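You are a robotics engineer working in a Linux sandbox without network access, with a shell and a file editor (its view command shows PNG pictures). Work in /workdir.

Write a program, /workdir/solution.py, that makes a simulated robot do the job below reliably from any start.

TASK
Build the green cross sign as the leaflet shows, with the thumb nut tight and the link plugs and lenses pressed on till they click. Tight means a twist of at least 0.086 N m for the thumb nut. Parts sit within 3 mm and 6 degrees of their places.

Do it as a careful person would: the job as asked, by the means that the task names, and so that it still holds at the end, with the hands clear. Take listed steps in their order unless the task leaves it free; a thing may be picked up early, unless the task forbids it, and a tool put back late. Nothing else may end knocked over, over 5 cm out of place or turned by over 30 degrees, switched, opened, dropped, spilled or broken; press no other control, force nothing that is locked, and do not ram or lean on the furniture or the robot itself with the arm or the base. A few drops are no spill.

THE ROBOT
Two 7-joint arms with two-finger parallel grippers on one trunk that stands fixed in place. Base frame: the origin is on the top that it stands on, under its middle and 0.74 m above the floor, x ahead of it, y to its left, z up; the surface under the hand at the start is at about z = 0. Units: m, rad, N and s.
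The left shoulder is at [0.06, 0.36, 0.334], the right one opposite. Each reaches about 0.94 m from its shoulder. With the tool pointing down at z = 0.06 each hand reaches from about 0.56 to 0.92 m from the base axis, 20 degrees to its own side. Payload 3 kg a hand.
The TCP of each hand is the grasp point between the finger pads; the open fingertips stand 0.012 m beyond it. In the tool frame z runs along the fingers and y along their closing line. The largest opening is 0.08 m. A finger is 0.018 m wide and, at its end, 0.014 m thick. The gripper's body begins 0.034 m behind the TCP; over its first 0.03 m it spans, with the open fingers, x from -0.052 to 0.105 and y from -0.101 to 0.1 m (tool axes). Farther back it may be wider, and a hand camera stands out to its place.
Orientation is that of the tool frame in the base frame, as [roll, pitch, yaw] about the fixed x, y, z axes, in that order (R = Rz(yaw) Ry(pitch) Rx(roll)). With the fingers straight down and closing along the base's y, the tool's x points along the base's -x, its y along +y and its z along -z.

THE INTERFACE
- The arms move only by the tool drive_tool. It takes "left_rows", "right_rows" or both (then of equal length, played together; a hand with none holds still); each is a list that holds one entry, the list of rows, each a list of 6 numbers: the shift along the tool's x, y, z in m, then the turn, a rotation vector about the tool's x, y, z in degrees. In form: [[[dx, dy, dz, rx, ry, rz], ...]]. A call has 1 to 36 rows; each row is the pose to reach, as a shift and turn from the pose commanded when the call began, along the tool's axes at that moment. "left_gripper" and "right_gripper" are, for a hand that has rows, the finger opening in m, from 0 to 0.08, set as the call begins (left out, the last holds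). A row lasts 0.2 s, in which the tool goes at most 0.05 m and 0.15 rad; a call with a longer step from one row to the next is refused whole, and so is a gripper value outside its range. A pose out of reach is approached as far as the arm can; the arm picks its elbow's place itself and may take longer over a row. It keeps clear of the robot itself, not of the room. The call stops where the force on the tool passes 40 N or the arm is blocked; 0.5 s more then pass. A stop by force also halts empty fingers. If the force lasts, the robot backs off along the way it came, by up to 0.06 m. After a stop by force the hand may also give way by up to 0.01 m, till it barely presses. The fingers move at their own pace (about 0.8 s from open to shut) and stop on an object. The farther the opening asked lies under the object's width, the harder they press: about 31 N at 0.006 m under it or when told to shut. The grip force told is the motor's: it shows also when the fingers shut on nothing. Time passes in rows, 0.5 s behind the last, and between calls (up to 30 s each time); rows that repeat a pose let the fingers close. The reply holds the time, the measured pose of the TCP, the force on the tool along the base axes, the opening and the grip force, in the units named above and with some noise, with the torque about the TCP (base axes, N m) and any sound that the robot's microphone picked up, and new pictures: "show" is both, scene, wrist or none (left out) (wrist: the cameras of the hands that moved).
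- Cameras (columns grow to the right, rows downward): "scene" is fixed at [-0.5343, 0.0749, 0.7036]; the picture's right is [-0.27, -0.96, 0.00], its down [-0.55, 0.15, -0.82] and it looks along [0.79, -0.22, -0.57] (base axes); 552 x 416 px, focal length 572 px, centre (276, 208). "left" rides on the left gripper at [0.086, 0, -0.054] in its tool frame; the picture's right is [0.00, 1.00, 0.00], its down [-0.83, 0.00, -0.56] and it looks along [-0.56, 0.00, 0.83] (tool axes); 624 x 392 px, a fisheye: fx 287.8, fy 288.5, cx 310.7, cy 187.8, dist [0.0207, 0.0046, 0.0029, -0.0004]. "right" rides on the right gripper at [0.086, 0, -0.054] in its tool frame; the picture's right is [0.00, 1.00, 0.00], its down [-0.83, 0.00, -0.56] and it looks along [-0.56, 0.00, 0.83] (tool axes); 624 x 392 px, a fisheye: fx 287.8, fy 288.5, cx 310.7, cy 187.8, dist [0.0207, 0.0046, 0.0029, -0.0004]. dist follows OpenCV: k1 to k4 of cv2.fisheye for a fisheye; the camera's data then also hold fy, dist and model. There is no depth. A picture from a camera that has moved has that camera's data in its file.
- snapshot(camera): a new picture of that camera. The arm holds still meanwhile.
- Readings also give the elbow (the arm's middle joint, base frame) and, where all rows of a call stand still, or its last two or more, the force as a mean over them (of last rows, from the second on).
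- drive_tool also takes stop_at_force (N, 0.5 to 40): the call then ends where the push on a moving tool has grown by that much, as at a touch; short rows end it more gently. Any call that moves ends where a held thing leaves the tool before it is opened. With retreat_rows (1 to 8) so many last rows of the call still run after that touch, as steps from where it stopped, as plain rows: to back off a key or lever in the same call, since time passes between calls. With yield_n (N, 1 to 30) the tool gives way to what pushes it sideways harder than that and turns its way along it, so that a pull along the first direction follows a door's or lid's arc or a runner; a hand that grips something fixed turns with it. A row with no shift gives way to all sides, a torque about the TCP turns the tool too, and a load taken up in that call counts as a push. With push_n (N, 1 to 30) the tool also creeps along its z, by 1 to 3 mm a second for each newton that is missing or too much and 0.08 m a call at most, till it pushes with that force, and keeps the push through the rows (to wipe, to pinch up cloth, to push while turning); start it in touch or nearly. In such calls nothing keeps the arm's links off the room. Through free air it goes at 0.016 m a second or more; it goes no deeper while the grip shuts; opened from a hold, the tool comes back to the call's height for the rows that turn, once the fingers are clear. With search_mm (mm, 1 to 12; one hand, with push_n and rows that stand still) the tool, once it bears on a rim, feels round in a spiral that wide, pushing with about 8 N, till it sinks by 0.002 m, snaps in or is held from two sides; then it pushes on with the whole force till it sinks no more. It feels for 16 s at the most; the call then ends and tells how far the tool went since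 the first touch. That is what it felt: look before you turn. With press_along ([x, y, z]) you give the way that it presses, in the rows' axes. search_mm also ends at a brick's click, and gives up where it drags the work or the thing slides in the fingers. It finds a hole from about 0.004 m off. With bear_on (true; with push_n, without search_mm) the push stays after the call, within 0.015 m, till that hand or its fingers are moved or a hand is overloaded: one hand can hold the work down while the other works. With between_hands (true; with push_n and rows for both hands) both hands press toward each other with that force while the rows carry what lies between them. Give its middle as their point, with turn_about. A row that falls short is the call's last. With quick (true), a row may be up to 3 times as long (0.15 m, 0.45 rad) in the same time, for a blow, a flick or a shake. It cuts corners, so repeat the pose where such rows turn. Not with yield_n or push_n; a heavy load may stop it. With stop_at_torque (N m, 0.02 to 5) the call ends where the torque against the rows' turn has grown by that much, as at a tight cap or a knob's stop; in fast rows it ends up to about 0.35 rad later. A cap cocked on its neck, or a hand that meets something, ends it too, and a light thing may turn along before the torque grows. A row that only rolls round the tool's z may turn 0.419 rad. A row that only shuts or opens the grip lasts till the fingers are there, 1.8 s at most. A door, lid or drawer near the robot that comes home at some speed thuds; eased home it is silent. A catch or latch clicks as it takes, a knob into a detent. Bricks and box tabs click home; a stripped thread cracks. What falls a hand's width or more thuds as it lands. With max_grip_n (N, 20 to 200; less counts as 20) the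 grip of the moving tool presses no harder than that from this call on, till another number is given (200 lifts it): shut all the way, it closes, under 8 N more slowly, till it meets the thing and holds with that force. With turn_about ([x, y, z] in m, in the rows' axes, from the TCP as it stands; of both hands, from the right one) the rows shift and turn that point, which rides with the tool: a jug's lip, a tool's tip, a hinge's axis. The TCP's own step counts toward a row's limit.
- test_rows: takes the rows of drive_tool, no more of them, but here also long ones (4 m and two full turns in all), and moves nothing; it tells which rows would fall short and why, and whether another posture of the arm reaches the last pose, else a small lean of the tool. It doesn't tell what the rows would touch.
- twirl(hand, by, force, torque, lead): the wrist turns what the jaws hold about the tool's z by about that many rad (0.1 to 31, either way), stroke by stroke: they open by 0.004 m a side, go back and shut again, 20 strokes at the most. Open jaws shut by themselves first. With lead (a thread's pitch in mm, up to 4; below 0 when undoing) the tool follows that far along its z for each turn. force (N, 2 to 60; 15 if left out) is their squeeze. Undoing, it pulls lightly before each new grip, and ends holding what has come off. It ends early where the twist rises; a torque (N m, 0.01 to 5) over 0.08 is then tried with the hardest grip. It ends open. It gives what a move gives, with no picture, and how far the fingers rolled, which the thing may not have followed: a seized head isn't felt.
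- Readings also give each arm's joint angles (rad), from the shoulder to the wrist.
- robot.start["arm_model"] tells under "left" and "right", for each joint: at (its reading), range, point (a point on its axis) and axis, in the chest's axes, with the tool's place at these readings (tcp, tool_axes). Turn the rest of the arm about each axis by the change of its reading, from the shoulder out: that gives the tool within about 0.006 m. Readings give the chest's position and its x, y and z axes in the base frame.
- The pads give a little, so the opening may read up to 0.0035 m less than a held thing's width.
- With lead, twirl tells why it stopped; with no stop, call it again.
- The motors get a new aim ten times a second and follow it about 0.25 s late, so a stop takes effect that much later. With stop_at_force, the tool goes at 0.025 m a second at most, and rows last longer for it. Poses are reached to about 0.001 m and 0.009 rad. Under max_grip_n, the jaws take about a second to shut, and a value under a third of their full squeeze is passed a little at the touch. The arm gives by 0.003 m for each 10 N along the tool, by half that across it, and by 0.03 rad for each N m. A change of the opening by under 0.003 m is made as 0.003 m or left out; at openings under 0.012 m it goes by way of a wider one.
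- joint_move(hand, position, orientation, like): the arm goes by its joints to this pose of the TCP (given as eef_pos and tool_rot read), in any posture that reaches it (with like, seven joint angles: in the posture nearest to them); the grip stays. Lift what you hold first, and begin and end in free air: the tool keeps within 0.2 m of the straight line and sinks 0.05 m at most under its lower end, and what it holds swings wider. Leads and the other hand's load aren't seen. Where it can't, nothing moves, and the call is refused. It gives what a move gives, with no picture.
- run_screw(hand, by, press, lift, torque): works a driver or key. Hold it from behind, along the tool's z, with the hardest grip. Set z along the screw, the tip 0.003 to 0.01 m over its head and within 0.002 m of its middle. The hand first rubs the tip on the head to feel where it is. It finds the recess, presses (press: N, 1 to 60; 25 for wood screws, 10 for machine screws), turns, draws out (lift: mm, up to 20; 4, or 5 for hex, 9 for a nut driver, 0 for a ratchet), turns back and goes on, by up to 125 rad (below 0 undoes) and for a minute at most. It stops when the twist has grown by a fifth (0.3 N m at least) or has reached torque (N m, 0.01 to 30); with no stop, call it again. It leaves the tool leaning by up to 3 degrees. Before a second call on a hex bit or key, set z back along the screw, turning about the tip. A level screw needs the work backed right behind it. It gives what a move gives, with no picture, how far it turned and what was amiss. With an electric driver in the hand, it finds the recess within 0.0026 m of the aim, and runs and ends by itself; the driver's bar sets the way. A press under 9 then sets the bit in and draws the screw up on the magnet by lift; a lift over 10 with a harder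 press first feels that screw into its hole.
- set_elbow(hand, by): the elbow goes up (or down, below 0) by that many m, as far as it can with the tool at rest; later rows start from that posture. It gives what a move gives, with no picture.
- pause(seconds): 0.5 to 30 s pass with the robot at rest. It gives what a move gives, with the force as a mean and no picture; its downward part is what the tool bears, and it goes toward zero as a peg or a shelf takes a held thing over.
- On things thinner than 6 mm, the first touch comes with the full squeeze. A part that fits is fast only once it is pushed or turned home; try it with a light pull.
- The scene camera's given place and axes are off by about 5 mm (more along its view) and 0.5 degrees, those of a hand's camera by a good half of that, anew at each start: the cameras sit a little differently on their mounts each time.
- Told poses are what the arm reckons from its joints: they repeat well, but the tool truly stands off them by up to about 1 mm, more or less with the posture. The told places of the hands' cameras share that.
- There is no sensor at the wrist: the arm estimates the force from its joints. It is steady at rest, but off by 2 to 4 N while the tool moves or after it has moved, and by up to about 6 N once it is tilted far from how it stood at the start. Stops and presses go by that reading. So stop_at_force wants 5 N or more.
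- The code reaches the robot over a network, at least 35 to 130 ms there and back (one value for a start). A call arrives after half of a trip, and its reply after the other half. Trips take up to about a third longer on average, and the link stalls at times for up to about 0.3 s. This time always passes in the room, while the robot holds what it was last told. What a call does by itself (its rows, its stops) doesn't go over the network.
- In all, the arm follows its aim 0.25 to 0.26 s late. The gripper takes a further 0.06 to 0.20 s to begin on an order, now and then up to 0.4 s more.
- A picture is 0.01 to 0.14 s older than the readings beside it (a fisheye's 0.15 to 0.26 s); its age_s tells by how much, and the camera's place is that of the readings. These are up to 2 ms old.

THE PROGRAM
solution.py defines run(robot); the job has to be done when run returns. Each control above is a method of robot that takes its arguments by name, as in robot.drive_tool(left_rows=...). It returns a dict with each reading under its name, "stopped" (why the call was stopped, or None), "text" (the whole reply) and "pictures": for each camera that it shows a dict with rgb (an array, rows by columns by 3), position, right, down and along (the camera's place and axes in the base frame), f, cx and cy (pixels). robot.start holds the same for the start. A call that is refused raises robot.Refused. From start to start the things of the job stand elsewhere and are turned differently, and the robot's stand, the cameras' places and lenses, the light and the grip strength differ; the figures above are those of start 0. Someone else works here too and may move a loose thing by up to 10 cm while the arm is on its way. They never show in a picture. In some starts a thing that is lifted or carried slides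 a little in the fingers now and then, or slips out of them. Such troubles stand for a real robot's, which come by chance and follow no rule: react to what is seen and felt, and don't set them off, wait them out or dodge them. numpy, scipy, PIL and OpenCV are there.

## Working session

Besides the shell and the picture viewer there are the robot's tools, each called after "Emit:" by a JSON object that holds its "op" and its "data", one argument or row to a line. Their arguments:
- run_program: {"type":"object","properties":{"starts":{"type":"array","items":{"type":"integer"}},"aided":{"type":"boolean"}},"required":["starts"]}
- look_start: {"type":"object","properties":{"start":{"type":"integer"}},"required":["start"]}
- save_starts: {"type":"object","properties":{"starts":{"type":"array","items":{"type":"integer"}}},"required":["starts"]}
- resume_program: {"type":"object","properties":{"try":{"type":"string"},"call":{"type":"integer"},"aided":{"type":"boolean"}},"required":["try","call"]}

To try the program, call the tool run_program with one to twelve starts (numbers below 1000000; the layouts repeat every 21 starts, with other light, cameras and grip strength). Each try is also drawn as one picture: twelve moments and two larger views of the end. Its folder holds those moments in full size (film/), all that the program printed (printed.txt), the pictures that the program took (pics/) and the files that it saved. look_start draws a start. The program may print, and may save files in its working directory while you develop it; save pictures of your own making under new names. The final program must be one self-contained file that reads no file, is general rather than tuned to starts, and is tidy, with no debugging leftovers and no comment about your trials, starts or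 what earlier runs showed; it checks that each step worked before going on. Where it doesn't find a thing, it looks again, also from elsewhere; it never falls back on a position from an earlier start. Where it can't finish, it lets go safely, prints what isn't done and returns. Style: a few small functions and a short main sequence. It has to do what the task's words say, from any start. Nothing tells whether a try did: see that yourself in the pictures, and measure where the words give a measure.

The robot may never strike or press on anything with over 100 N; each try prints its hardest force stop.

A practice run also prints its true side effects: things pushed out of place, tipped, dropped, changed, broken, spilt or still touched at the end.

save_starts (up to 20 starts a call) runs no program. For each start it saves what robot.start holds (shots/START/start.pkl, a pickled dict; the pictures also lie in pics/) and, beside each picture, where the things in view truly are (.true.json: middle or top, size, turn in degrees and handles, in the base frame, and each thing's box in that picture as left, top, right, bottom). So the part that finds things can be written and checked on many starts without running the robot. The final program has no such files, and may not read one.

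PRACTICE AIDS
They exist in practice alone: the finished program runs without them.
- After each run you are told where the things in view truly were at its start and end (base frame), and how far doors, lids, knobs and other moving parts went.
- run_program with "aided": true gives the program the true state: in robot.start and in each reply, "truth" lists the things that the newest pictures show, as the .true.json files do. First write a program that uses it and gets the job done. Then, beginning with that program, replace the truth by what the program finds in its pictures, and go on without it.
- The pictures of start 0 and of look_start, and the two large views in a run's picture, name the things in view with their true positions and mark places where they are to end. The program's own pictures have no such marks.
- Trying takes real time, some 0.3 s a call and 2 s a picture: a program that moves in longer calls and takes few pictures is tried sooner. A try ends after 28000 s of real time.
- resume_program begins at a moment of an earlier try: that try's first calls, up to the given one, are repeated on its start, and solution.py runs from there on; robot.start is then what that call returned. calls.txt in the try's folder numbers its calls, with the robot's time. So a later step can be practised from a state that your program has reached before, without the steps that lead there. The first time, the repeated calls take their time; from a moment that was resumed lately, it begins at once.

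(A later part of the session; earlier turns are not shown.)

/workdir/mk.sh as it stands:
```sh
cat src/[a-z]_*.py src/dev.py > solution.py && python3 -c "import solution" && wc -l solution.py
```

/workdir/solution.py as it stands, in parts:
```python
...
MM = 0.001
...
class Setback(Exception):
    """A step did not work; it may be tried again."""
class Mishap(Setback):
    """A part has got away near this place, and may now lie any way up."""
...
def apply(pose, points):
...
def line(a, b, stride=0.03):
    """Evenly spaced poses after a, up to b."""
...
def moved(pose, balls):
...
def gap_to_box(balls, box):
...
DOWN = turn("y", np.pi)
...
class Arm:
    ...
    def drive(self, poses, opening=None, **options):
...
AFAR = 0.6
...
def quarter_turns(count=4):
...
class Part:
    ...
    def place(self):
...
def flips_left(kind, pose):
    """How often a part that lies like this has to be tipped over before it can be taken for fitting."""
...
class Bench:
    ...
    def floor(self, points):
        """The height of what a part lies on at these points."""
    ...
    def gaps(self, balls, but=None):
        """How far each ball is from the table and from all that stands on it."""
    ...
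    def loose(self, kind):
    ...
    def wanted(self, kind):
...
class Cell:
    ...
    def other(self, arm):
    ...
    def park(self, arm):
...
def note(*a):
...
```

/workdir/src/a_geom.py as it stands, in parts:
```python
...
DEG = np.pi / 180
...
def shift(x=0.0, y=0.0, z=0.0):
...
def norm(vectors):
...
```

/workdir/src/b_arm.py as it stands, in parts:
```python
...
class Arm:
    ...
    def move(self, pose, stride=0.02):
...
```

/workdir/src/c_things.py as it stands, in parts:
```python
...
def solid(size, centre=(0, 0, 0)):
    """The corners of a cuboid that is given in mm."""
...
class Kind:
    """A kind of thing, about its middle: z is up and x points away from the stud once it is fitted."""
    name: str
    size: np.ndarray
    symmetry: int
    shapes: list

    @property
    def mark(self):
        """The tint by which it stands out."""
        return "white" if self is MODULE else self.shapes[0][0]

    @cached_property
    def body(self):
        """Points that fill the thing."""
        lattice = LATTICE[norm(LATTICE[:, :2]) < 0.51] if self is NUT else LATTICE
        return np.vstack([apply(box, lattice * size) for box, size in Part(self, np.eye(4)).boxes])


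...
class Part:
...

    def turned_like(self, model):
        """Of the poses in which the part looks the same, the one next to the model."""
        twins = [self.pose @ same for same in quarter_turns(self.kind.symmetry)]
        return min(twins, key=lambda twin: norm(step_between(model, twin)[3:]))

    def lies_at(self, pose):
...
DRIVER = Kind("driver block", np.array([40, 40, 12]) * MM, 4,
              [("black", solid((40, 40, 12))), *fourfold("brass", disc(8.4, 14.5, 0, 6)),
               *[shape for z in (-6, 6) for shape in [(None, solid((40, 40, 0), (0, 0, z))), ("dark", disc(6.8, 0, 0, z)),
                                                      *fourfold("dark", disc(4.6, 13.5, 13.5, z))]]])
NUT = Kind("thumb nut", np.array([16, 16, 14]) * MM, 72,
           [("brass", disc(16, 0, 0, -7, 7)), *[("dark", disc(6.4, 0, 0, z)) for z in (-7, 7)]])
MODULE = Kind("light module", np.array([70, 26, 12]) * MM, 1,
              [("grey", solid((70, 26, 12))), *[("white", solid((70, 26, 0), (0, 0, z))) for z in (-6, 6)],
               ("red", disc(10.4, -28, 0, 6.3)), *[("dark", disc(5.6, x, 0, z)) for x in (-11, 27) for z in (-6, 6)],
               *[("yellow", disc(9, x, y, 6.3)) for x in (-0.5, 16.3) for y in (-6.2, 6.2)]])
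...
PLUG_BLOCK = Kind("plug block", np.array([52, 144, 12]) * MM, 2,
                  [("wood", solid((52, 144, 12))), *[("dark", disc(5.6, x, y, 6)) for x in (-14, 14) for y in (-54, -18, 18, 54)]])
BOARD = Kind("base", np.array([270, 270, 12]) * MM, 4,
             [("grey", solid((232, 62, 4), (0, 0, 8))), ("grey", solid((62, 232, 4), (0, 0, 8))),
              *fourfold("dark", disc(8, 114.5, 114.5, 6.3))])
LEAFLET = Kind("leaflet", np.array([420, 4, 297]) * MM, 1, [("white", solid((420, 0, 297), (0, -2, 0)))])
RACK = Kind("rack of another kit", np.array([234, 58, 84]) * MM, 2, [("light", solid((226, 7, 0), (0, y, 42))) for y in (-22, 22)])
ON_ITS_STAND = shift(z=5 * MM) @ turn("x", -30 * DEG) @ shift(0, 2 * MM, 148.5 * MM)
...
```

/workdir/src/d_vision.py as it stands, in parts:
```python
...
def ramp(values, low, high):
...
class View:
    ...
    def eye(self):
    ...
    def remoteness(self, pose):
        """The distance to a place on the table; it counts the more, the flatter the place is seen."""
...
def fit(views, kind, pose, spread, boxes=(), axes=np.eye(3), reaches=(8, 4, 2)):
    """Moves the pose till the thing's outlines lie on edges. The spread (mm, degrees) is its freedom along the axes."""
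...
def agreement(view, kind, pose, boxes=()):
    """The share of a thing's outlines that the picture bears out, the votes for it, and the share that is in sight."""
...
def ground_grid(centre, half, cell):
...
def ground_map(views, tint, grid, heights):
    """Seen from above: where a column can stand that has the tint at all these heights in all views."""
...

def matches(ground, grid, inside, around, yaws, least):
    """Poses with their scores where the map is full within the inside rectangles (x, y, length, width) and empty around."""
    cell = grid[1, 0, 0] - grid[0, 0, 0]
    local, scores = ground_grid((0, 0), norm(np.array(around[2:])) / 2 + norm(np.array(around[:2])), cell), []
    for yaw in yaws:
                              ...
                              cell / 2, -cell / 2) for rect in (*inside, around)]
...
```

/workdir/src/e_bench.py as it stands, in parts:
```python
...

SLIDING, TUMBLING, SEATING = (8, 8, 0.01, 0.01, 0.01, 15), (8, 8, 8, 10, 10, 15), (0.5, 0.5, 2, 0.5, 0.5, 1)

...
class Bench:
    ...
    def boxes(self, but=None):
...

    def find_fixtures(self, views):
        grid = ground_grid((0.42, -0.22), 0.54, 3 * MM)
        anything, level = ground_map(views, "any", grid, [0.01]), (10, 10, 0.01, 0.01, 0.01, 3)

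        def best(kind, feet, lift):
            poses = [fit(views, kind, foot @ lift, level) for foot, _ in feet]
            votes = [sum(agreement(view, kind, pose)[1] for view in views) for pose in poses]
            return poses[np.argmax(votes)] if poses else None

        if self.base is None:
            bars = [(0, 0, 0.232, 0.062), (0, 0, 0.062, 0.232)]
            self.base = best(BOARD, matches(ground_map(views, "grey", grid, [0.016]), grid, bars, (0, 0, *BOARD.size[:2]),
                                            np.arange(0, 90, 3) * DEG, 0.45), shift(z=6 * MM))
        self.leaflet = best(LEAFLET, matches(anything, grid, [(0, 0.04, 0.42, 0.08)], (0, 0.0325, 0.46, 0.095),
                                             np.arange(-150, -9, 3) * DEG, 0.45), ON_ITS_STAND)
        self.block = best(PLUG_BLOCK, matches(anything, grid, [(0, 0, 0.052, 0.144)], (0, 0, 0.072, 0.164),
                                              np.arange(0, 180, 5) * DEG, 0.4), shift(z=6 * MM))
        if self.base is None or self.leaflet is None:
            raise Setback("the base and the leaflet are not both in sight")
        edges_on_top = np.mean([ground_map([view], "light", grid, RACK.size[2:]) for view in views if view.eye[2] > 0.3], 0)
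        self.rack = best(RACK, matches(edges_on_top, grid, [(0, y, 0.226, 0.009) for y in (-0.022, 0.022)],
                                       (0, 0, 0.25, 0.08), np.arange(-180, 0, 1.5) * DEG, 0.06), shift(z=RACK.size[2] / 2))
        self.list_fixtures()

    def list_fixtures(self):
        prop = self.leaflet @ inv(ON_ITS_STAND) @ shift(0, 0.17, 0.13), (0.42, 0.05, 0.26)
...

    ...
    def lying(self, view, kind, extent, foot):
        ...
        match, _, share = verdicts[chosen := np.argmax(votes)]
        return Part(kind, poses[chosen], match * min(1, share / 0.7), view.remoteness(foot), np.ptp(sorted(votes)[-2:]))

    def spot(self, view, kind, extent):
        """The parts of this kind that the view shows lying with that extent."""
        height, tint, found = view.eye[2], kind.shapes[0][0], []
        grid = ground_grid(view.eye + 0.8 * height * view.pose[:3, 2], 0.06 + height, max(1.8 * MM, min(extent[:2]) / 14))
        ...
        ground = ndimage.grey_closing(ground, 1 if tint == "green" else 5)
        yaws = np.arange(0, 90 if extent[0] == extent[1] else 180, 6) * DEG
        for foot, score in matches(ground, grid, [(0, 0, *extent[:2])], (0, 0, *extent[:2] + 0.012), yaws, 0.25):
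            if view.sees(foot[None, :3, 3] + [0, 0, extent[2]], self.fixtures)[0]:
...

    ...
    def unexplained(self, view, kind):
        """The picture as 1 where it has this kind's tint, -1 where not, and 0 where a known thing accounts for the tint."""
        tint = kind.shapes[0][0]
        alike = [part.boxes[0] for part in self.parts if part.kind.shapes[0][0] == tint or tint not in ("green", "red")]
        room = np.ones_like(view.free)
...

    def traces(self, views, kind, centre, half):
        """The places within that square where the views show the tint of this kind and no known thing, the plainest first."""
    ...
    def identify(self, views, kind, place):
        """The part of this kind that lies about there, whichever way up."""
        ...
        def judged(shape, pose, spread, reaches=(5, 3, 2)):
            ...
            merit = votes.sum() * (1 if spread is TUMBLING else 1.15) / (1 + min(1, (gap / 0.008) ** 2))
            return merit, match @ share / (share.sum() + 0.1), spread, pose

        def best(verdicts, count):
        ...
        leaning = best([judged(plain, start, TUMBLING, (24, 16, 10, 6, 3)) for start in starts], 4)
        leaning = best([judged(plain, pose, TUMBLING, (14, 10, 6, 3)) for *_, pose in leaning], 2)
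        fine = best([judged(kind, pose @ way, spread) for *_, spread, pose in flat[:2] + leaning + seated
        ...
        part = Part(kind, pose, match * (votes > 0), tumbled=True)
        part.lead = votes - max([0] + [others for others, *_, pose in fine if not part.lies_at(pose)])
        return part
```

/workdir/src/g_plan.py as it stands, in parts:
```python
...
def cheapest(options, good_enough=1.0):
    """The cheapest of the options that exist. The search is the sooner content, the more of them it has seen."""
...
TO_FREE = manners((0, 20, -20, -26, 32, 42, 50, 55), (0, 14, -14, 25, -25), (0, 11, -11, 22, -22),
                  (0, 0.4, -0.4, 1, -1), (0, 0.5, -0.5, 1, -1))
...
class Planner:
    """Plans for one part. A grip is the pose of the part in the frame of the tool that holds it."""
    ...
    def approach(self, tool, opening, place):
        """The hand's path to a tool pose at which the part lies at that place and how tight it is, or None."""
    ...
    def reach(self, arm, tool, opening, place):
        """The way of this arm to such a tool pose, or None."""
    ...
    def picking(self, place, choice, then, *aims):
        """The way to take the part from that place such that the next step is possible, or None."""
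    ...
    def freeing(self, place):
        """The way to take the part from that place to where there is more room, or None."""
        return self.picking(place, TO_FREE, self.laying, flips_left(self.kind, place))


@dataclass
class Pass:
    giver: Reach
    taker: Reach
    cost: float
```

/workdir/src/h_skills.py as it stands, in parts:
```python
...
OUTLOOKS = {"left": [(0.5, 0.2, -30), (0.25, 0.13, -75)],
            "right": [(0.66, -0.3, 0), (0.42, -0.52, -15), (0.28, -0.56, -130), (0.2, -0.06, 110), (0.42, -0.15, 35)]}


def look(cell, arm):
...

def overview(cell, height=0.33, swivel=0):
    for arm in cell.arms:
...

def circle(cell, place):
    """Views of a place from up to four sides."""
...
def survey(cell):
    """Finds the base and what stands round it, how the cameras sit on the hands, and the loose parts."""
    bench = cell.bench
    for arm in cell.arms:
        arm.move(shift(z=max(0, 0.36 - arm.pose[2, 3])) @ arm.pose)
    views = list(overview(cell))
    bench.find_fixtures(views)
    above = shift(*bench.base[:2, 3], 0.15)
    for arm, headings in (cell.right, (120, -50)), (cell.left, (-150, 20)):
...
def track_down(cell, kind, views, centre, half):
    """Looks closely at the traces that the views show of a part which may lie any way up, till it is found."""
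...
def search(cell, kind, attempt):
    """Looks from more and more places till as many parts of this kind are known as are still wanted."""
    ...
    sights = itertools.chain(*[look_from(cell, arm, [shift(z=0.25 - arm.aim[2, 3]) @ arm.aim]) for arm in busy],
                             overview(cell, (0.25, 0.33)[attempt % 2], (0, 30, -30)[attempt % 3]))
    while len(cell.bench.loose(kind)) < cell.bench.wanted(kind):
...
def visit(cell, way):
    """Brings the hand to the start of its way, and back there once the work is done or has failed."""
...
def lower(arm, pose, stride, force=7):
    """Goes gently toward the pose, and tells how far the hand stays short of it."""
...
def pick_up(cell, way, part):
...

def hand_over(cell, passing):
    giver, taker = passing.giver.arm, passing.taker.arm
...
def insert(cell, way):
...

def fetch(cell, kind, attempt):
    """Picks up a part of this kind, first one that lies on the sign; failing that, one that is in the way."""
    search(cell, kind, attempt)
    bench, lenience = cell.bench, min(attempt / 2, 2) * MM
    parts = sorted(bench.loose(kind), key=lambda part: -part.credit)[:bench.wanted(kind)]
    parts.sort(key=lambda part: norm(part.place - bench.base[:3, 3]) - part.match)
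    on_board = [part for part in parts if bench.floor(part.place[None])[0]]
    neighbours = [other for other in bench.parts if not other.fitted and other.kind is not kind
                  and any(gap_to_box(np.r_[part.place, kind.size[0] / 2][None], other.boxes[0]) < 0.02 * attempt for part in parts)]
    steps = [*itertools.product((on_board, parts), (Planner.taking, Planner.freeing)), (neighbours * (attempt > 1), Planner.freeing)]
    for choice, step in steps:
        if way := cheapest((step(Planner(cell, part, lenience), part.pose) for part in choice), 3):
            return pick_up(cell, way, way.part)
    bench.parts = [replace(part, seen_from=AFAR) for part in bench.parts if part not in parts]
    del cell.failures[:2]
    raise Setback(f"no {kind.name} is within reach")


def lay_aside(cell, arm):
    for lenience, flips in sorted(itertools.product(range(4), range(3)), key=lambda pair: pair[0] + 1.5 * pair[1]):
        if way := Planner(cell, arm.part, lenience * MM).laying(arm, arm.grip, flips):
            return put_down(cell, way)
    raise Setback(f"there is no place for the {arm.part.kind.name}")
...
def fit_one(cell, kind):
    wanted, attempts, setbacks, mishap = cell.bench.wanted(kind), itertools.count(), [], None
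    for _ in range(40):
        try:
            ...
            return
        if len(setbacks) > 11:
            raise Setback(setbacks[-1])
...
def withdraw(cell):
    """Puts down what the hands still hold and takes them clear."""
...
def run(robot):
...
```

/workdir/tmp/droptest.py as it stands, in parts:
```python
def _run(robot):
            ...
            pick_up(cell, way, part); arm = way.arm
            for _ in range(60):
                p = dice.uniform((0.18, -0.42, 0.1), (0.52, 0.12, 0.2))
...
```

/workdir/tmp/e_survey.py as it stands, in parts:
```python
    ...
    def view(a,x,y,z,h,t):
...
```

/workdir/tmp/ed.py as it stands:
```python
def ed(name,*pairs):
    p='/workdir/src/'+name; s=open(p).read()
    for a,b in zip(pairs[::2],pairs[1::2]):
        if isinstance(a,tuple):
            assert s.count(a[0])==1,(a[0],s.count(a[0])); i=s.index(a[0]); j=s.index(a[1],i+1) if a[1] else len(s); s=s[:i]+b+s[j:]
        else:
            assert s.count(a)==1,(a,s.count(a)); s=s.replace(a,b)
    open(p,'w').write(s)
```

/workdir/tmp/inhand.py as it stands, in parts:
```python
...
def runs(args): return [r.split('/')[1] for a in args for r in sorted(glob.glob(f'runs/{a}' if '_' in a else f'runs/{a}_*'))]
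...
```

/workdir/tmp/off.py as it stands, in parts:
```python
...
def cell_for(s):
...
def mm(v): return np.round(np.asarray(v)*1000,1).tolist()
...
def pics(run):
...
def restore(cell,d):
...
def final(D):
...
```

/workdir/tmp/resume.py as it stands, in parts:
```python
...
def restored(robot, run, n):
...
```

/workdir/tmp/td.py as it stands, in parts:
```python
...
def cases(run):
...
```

```bash
cd /workdir/tmp && cat > e1.py <<'E'
from ed import ed
ed('c_things.py',
('    @property\n    def mark','    @cached_property\n    def body'),
'''    @property
    def tint(self):
        """The tint of all its faces."""
        return self.shapes[0][0] or "grey"

    @property
    def mark(self):
        """The tint of its lit face."""
        return self.shapes[0][0] or "white"

''',
'[("grey", solid((70, 26, 12))), *[("white", solid((70, 26, 0)','[(None, solid((70, 26, 12))), *[(None, solid((70, 26, 0)',
'''    def turned_like(''','''    def with_lead(self, lead):
        """A module is doubted unless its marks tell which way round it lies: much else is white and oblong."""
        return replace(self, lead=lead, match=self.match * (ramp(lead, -8, 8) if self.kind is MODULE else 1))

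    def turned_like(''')
ed('e_bench.py',
"view.remoteness(foot), np.ptp(sorted(votes)[-2:]))","view.remoteness(foot)).with_lead(np.ptp(sorted(votes)[-2:]))",
"view.eye[2], kind.shapes[0][0], []","view.eye[2], kind.tint, []",
'''        tint = kind.shapes[0][0]
        alike = [part.boxes[0] for part in self.parts if part.kind.shapes[0][0] == tint or tint not in ("green", "red")]''',
'''        alike = [part.boxes[0] for part in self.parts if part.kind.tint == kind.tint or kind.tint not in ("green", "red")]''',
"return merit, match @ share / (share.sum() + 0.1), spread, pose","return merit, match @ share / (share.sum() + 0.1) * ramp(gap, -0.012, -0.006), spread, pose",
"leaning = best([judged(plain, pose, TUMBLING, (14, 10, 6, 3)) for *_, pose in leaning], 2)",
"""leaning = best([judged(plain, pose @ shift(along * kind.size[0]), TUMBLING, (14, 10, 6, 3))
                        for *_, pose in leaning for along in (0, -0.12, 0.12)], 2)""",
'''        part.lead = votes - max([0] + [others for others, *_, pose in fine if not part.lies_at(pose)])
        return part''','''        return part.with_lead(votes - max([0] + [others for others, *_, pose in fine if not part.lies_at(pose)]))''')
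E
python3 e1.py; cd ..; grep -n "shapes\[0\]" src/*.py;  OMP_NUM_THREADS=1 timeout 570 python3 tmp/td.py 017 027
```

```text
src/c_things.py:50:        return self.shapes[0][0] or "grey"
src/c_things.py:55:        return self.shapes[0][0] or "white"
src/f_cell.py:17:        self.trunk = np.vstack([MAST + [0, 0, 0, 3 * MM], *[arm.shapes[0] for arm in self.arms]])
95
98
mod 17_9/97 tr-1/4 d9 v4 e0 t90/90 m0.85 l22 8s BAD
nut 27_40/344 tr-1/1 d13 v4 e1 t90/90 m0.71 l0 3s BAD
plug 17_9/276 tr0/3 d5 v4 e6 t85/0 m0.70 l2 4s BAD
```

```bash
cd /workdir; cat > tmp/x.py <<'E'
from td import *
def job(run):
    c=cell_for(int(run.split('start')[1])); out=[]
    for k,G,N in cases(run):
        if k not in (NUT,DRIVER,MODULE): continue
        V=[restore(c,d) for d in G]; v=restore(c,G[0]); b=c.bench; P=v.arm.pose
        p=P[:3,3]-P[:3,0]*.25*P[2,3]; p[2]=.06
        T=[np.array(t['centre']) for d in N for t in d['truth'] if t['name']==MODULE.name and all(norm(q.place-t['centre'])>.015 for q in b.parts)]
        for x in b.traces(V,MODULE,p,.25)+[p]:
            if norm((x-p)[:2])<.08 and all(norm((t-x)[:2])>.07 for t in T):
                f=b.identify(V,MODULE,x); out.append((round(f.match,2),round(f.lead),run,G[0]['n'],mm(f.place)))
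    return out
from multiprocessing import Pool
R=sorted(sum(Pool(2).map(job,runs(sys.argv[1:]),1),[]))[::-1]
print(len(R),*R[:8],sep='\n')
E
OMP_NUM_THREADS=1 timeout 570 python3 tmp/x.py 017 027
```

```text
48
(np.float64(0.93), 37, '027_start27', 377, [227.1, -70.3, 6.0])
(np.float64(0.92), 26, '017_start4', 93, [273.4, 37.6, 6.0])
(np.float64(0.92), 24, '017_start4', 93, [273.4, 37.6, 6.0])
(np.float64(0.91), 76, '027_start40', 243, [233.8, -73.2, 6.0])
(np.float64(0.78), 102, '027_start27', 417, [241.4, 2.3, 6.0])
(np.float64(0.78), 98, '027_start27', 417, [241.4, 2.3, 6.0])
(np.float64(0.76), 83, '027_start27', 444, [241.5, 2.1, 6.0])
(np.float64(0.76), 81, '027_start27', 444, [241.5, 2.1, 6.0])
```

```bash
cd /workdir; sed -i "s/^print(len(R).*/print(*[f'{r[0]}:{r[1]}:z{r[4][2]:.0f}' for r in R])/" tmp/x.py; OMP_NUM_THREADS=1 timeout 570 python3 tmp/x.py 017 027
```

```text
0.93:37:z6 0.92:26:z6 0.92:24:z6 0.91:76:z6 0.78:102:z6 0.78:98:z6 0.76:83:z6 0.76:81:z6 0.64:8:z11 0.39:6:z11 0.36:7:z32 0.36:5:z46 0.34:5:z35 0.32:6:z32 0.32:0:z9 0.32:0:z18 0.31:3:z33 0.3:4:z56 0.3:3:z32 0.3:3:z8 0.28:5:z63 0.28:4:z32 0.28:3:z35 0.28:3:z17 0.27:3:z18 0.27:2:z5 0.27:1:z36 0.26:3:z35 0.26:3:z44 0.26:1:z35 0.25:4:z18 0.25:3:z18 0.25:0:z32 0.24:1:z35 0.24:0:z-1 0.23:2:z32 0.23:1:z36 0.22:1:z18 0.22:1:z27 0.22:1:z42 0.21:0:z32 0.2:1:z45 0.2:0:z46 0.19:0:z32 0.18:0:z39 0.18:0:z22 0.17:1:z38 0.0:-9:z35
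```

```bash
cd /workdir/tmp && cat > e1.py <<'E'
from ed import ed
ed('g_plan.py',
'''        return self.picking(place, TO_FREE, self.laying, flips_left(self.kind, place))
''','''        return self.picking(place, TO_FREE, self.laying, flips_left(self.kind, place))

    def dragging(self, place):
        """Ways of the shut fingertips to the top of the part, each with a pull toward more room; the freest pulls first."""
        body = np.insert(apply(place, self.kind.body), 3, 0, 1)
        top = body[norm((body[:, :3] - place[:3, 3])[:, :2]) < 0.016, 2].max()
        tools = [shift(*place[:2, 3], top + 0.015) @ eighth @ DOWN for eighth in quarter_turns(8)]
        pulls = [shift(*0.035 * heading[:3, 0]) for heading in quarter_turns(16)]
        room = [self.bench.gaps(moved(shift(z=2 * MM) @ line(np.eye(4), pull, 0.01), body[::7]), self.part) for pull in pulls]
        for i, tool in itertools.product(np.argsort(np.exp(-np.array(room) / MM).mean((1, 2))), tools):
            if self.approach(pulls[i] @ tool, 0, pulls[i] @ place):
                yield from ((way, pulls[i]) for arm in self.cell.arms if (way := self.reach(arm, tool, 0, place)))
''')
ed('h_skills.py',
'def hand_over(','''def drag(cell, way, pull):
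    arm = way.arm
    cell.park(cell.other(arm))
    with visit(cell, way):
        if lower(arm, shift(z=-8 * MM) @ way.path[-1], 2 * MM, 6) < 0.015:
            arm.drive(line(arm.aim, pull @ arm.aim, 3 * MM), push_n=6)


def hand_over(''',
('def fetch(','def lay_aside('),'''def fetch(cell, kind, attempt):
    """Picks up a part of this kind, first one that lies on the sign; failing that, makes room round one."""
    search(cell, kind, attempt)
    bench, lenience = cell.bench, min(attempt / 2, 2) * MM
    if not (parts := sorted(bench.loose(kind), key=lambda part: -part.credit)[:bench.wanted(kind)]):
        raise Setback(f"no {kind.name} is in sight")
    parts.sort(key=lambda part: norm(part.place - bench.base[:3, 3]) - part.match)
    on_board = [part for part in parts if bench.floor(part.place[None])[0]]
    neighbours = [other for other in bench.parts if not other.fitted and other.kind is not kind and attempt % 3 == 2
                  and any(gap_to_box(np.r_[part.place, kind.size[0] / 2][None], other.boxes[0]) < 0.02 * min(attempt, 4) for part in parts)]
    for choice, step in [*itertools.product((on_board, parts), (Planner.taking, Planner.freeing)), (neighbours, Planner.freeing)]:
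        if way := cheapest((step(Planner(cell, part, lenience), part.pose) for part in choice), 3):
            return pick_up(cell, way, way.part)
    stuck = parts[attempt % len(parts)]
    if pull := attempt > 2 and next(Planner(cell, stuck, lenience).dragging(stuck.pose), None):
        drag(cell, *pull)
    bench.parts = [replace(part, seen_from=AFAR) for part in bench.parts if part is not stuck]
    del cell.failures[:2]
    raise Mishap(f"no {kind.name} can be grasped where it lies", kind, stuck.place)


''')
E
python3 e1.py; cd ..; sh mk.sh; grep -n REFUSED runs/027_start33/log.txt | cut -c1-40; sed -n '586,594p' runs/027_start33/calls.txt | cut -c1-100
cat > tmp/t.py <<'E'

def _run(robot):
    cell = restored(robot, '027_start33', 598)
    for _ in range(1):
        stuck = cell.bench.loose(MODULE)[0]
        note(stuck.place)
        drag(cell, *next(Planner(cell, stuck, MM).dragging(stuck.pose)))
        cell.bench.parts.remove(stuck)
        track_down(cell, MODULE, circle(cell, stuck.place), stuck.place, 0.25)
    fit_one(cell, MODULE)
    withdraw(cell)
E
cat tmp/resume.py tmp/t.py >> solution.py
```

```text
1694 solution.py
948:# 827 joint_move {'hand': 'left', 'p
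950:# 829 joint_move {'hand': 'left', 'p
952:# 831 joint_move {'hand': 'left', 'p
954:# 833 joint_move {'hand': 'left', 'p
586 1153.4 s drive_tool
587 1153.5 s snapshot
588 1156.1 s joint_move
589 1156.9 s drive_tool
590 1157.0 s snapshot
591 1160.1 s joint_move
592 1160.9 s drive_tool
593 1161.0 s snapshot
594 1192.3 s drive_tool
```

Emit:
{"op": "resume_program", "data": {
  "try": "027_start33",
  "call": 593,
  "aided": true
}}

```text
start 33: the program crashed; ended at 1161 s after 0 calls; force stops 0; side effects: none; picture: runs/028_start33/film.png
truly, at the start (base frame, m): driver block middle [0.054, -0.092, 0.006], turned 137.0 degrees; light module middle [0.154, -0.078, 0.006], turned -65.0 degrees; light module middle [0.273, 0.216, 0.006], turned -136.0 degrees; light module middle [0.222, -0.016, 0.006], turned 146.0 degrees; light module middle [0.328, 0.062, 0.006], turned -50.0 degrees; thumb nut middle [0.388, 0.202, 0.007], turned 123.0 degrees; square lens middle [0.529, -0.346, 0.021], turned 96.0 degrees; link plug middle [0.158, 0.203, 0.006], turned 88.0 degrees; long lens middle [0.256, -0.347, 0.021], turned -61.0 degrees; link plug middle [0.063, 0.099, 0.006], turned -116.0 degrees; long lens middle [0.429, -0.399, 0.021], turned 118.0 degrees; link plug middle [0.089, 0.198, 0.006], turned 142.0 degrees; long lens middle [0.561, -0.216, 0.021], turned 36.0 degrees; link plug middle [0.272, 0.025, 0.006], turned -140.0 degrees; long lens middle [0.708, -0.256, 0.021], turned -105.0 degrees; sign leaflet middle [0.551, 0.021, 0.133], turned -45.0 degrees
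truly, at the end (base frame, m): driver block middle [0.357, -0.172, 0.028], turned -45.0 degrees; light module middle [0.308, -0.222, 0.028], turned -135.0 degrees; light module middle [0.407, -0.222, 0.028], turned -45.0 degrees; light module middle [0.407, -0.123, 0.028], turned 45.0 degrees; light module middle [0.275, -0.159, 0.018], turned 142.0 degrees; thumb nut middle [0.358, -0.173, 0.041], turned -28.0 degrees; square lens middle [0.529, -0.346, 0.021], turned 96.0 degrees; link plug middle [0.158, 0.203, 0.006], turned 88.0 degrees; long lens middle [0.256, -0.347, 0.021], turned -61.0 degrees; link plug middle [0.063, 0.099, 0.006], turned -116.0 degrees; long lens middle [0.429, -0.399, 0.021], turned 118.0 degrees; link plug middle [0.089, 0.198, 0.006], turned 142.0 degrees; long lens middle [0.561, -0.216, 0.021], turned 36.0 degrees; link plug middle [0.272, 0.025, 0.006], turned -140.0 degrees; long lens middle [0.708, -0.256, 0.021], turned -105.0 degrees; plug block middle [0.174, 0.082, 0.006], turned -45.0 degrees
Traceback (most recent call last):
  File "solution.py", line 1692, in run
    try: _run(Spy(robot))
         ~~~~^^^^^^^^^^^^
  File "solution.py", line 1717, in _run
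    drag(cell, *next(Planner(cell, stuck, MM).dragging(stuck.pose)))
                ~~~~^^^^^^^^^^^^^^^^^^^^^^^^^^^^^^^^^^^^^^^^^^^^^^^
StopIteration
```

```bash
cd /workdir; cat runs/028_start33/log.txt | head -2; cat > tmp/x.py <<'E'
from off import *
D=final(pics('027_start33')); c=cell_for(33); d=[d for d in D if d['n']==598][0]; restore(c,d)
for p in c.bench.loose(MODULE):
    t=time.time(); r=next(Planner(c,p,MM).dragging(p.pose),None); print(mm(p.place),p.match,p.tumbled,r and (r[0].arm.side,mm(r[0].path[-1][:3,3]),mm(r[1][:3,3])),time.time()-t)
E
OMP_NUM_THREADS=1 python3 tmp/x.py
```

```text
>> [1.0386, -0.7183, 0.006]
Traceback (most recent call last):
[1038.6, -718.3, 6.0] 0.4774491478310566 False None 0.3292844295501709
[1039.7, 130.4, 6.0] 0.47327995844149967 False None 0.3392055034637451
[663.3, -985.9, 6.0] 0.45661136373526484 False None 0.32051897048950195
[876.1, -224.0, 6.0] 0.4559864715696559 False None 0.40996694564819336
[456.1, 429.1, 6.0] 0.44754525801847206 False ('left', [456.1, 429.1, 27.0], [35.0, 0.0, 0.0]) 0.03113532066345215
[276.3, -158.9, 18.0] 0.6128726491487495 True ('left', [276.3, -158.9, 39.0], [-32.3, 13.4, 0.0]) 0.05687117576599121
```

```bash
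cd /workdir; sh mk.sh; sed -i 's/^    for _ in range(1):/    cell.bench.parts = [p for p in cell.bench.parts if p.credit > 0.5]\n&/' tmp/t.py; cat tmp/resume.py tmp/t.py >> solution.py
```

```text
1694 solution.py
```

Emit:
{"op": "resume_program", "data": {
  "try": "027_start33",
  "call": 593,
  "aided": true
}}

```text
start 33: the program ran to its end; ended at 1313 s after 84 calls; force stops 0; side effects: none; picture: runs/029_start33/film.png
truly, at the start (base frame, m): driver block middle [0.054, -0.092, 0.006], turned 137.0 degrees; light module middle [0.154, -0.078, 0.006], turned -65.0 degrees; light module middle [0.273, 0.216, 0.006], turned -136.0 degrees; light module middle [0.222, -0.016, 0.006], turned 146.0 degrees; light module middle [0.328, 0.062, 0.006], turned -50.0 degrees; thumb nut middle [0.388, 0.202, 0.007], turned 123.0 degrees; square lens middle [0.529, -0.346, 0.021], turned 96.0 degrees; link plug middle [0.158, 0.203, 0.006], turned 88.0 degrees; long lens middle [0.256, -0.347, 0.021], turned -61.0 degrees; link plug middle [0.063, 0.099, 0.006], turned -116.0 degrees; long lens middle [0.429, -0.399, 0.021], turned 118.0 degrees; link plug middle [0.089, 0.198, 0.006], turned 142.0 degrees; long lens middle [0.561, -0.216, 0.021], turned 36.0 degrees; link plug middle [0.272, 0.025, 0.006], turned -140.0 degrees; long lens middle [0.708, -0.256, 0.021], turned -105.0 degrees; sign leaflet middle [0.551, 0.021, 0.133], turned -45.0 degrees
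truly, at the end (base frame, m): driver block middle [0.357, -0.172, 0.028], turned -45.0 degrees; light module middle [0.308, -0.222, 0.028], turned -135.0 degrees; light module middle [0.407, -0.222, 0.028], turned -45.0 degrees; light module middle [0.407, -0.123, 0.028], turned 45.0 degrees; light module middle [0.308, -0.122, 0.028], turned 135.0 degrees; thumb nut middle [0.358, -0.173, 0.041], turned -28.0 degrees; square lens middle [0.529, -0.346, 0.021], turned 96.0 degrees; link plug middle [0.158, 0.203, 0.006], turned 88.0 degrees; long lens middle [0.256, -0.347, 0.021], turned -61.0 degrees; link plug middle [0.063, 0.099, 0.006], turned -116.0 degrees; long lens middle [0.429, -0.399, 0.021], turned 118.0 degrees; link plug middle [0.089, 0.198, 0.006], turned 142.0 degrees; long lens middle [0.561, -0.216, 0.021], turned 36.0 degrees; link plug middle [0.272, 0.025, 0.006], turned -140.0 degrees; long lens middle [0.708, -0.256, 0.021], turned -105.0 degrees
```

```bash
cd /workdir; python3 tmp/lg.py 029_start33 1 10 | cut -c1-220; python3 tmp/sm.py 029
```

```text
>> [0.2763 -0.1589 0.018]
# 1 1162.0 {left: [still 1] left_gripper: 0.0} -> [0.3078 -0.0803 0.1704] F [1.1 -0.6 0.5] w 0.0 21.8  cpu0.1
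# 2 1165.1 joint_move {left [0.276 -0.159 0.096]} -> [0.2765 -0.1594 0.0959] F [0.9 -1.2 0.5] w 0.0 22.0  cpu0.2
# 3 1172.3 {left: [0 0 0.065 -0.0009 0.0014 0.0001 33] stop_at_force: 6} -> [0.2761 -0.1595 0.0369] F [0.1 -0.5 1.2] w 0.0 22.0 stopped in row 33 (left hand): the force on the tool changed by as much as was asked; the co
# 4 1175.2 {left: [0.0324 0.0133 -0.0001 0 0 0 12] push_n: 6} -> [0.245 -0.1463 0.0366] F [3.4 -0.8 6.5] w 0.0 22.3  
# 5 1176.2 {left: [-0.0001 0 -0.0294 0 0 0 2]} -> [0.2437 -0.1456 0.0631] F [0.5 -0.5 -0.3] w 0.0 22.3  
# 6 1177.0 {left: [-0.0013 -0.0007 -0.0029 0.1143 0 -0.0679 1]} -> [0.2455 -0.1467 0.0667] F [0.2 -0.4 -0.3] w 0.0 21.6  
# 7 1178.4 {left: [-0.0314 -0.0127 -0.0299 -0.0913 0.2292 -0.0235 4]} -> [0.2767 -0.1594 0.0971] F [1.1 -0.7 -0.7] w 0.0 21.9  
# 8 1179.8 joint_move {left [0.234 -0.159 0.17]} -> [0.2337 -0.1592 0.1698] F [1.1 -0.8 0.6] w 0.0 22.1  cpu0.1
# 9 1180.6 {left: [still 1]} -> [0.2338 -0.1593 0.1698] F [1.0 -0.8 0.6] w 0.0 21.7  
== start33: 1:[0.2763 -0.1589 0.018] 22:found [ 244 -146   18] [ 0.  0. -1.]  0.69 82:mod short9 | refs 0 snaps 0
```

```bash
cd /workdir/tmp && cat > e1.py <<'E'
from ed import ed
ed('e_bench.py',
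('    def find_fixtures','    def list_fixtures'),
'''    def find_fixtures(self, views):
        """Finds the things that are no parts of the kit, and tells whether the base and the leaflet are among them."""
        grid = ground_grid((0.42, -0.22), 0.54, 3 * MM)

        def best(kind, known, lift, *template):
            poses = [fit(views, kind, foot @ lift, STANDING) for foot, _ in matches(grid, *template)]
            return max(poses, key=lambda pose: sum(agreement(view, kind, pose)[1] for view in views), default=known)

        if self.base is None:
            self.base = best(BOARD, None, shift(z=6 * MM), ground_map(views, "grey", grid, [0.016]),
                             [(0, 0, 0.232, 0.062), (0, 0, 0.062, 0.232)], (0, 0, 0.27, 0.27), np.arange(0, 90, 3), 0.45)
        anything = ground_map(views, "any", grid, [0.01])
        self.leaflet = best(LEAFLET, self.leaflet, ON_ITS_STAND, anything,
                            [(0, 0.04, 0.42, 0.08)], (0, 0.0325, 0.46, 0.095), np.arange(-150, -9, 3), 0.45)
        self.block = best(PLUG_BLOCK, None, shift(z=6 * MM), anything,
                          [(0, 0, 0.052, 0.144)], (0, 0, 0.072, 0.164), np.arange(0, 180, 5), 0.4)
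        rims = np.mean([ground_map([view], "light", grid, RACK.size[2:]) for view in views if view.eye[2] > 0.3], 0)
        self.rack = best(RACK, self.rack, shift(z=RACK.size[2] / 2), rims,
                         [(0, y, 0.226, 0.009) for y in (-0.022, 0.022)], (0, 0, 0.25, 0.08), np.arange(-180, 0, 1.5), 0.06)
        if found := self.base is not None and self.leaflet is not None:
            self.list_fixtures()
        return found

''',
"SLIDING, TUMBLING, SEATING = (8, 8, 0.01, 0.01, 0.01, 15), (8, 8, 8, 10, 10, 15), (0.5, 0.5, 2, 0.5, 0.5, 1)",
"STANDING, SLIDING = (10, 10, 0.01, 0.01, 0.01, 3), (8, 8, 0.01, 0.01, 0.01, 15)\nTUMBLING, SEATING = (8, 8, 8, 10, 10, 15), (0.5, 0.5, 2, 0.5, 0.5, 1)",
"else 180, 6) * DEG","else 180, 6)",
"matches(ground, grid, [(0, 0, *extent","matches(grid, ground, [(0, 0, *extent")
ed('d_vision.py',"def matches(ground, grid, inside, around, yaws, least):","def matches(grid, ground, inside, around, degrees, least):",
"cell = grid[1, 0, 0] - grid[0, 0, 0]","cell, yaws = grid[1, 0, 0] - grid[0, 0, 0], degrees * DEG")
ed('h_skills.py',
'''    views = list(overview(cell))
    bench.find_fixtures(views)
''','''    for swivel in SWIVELS:
        views += overview(cell, 0.33, swivel)
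        if views and bench.find_fixtures(views):
            break
    else:
        raise Setback("the base and the leaflet are not both in sight")
''',
'''    bench = cell.bench
    for arm in cell.arms:
        arm.move(''','''    bench, views = cell.bench, []
    for arm in cell.arms:
        arm.move(''',
"def overview(cell, height=0.33, swivel=0):","def overview(cell, height, swivel):",
"(0, 30, -30)[attempt % 3]","SWIVELS[attempt % 3]",
"(0.42, -0.15, 35)]}\n","(0.42, -0.15, 35)]}\nSWIVELS = 0, 30, -30\n",
"for _ in range(40):","for _ in range(60):","len(setbacks) > 11","len(setbacks) > 15")
E
python3 e1.py; cd ..; sh mk.sh; OMP_NUM_THREADS=1 timeout 560 python3 tmp/lay.py
```

```text
1699 solution.py
0 13s 
1 12s 
2 9s 
3 13s 
4 17s 
5 9s 
6 11s 
7 9s 
8 10s 
9 12s 
10 18s thu:LS11!
11 12s 
12 11s 
13 22s lon:RS9(11s)
14 45s lon:RS5(15s) lon:RS11(14s)
15 13s 
16 15s 
17 11s 
18 10s 
19 9s 
```

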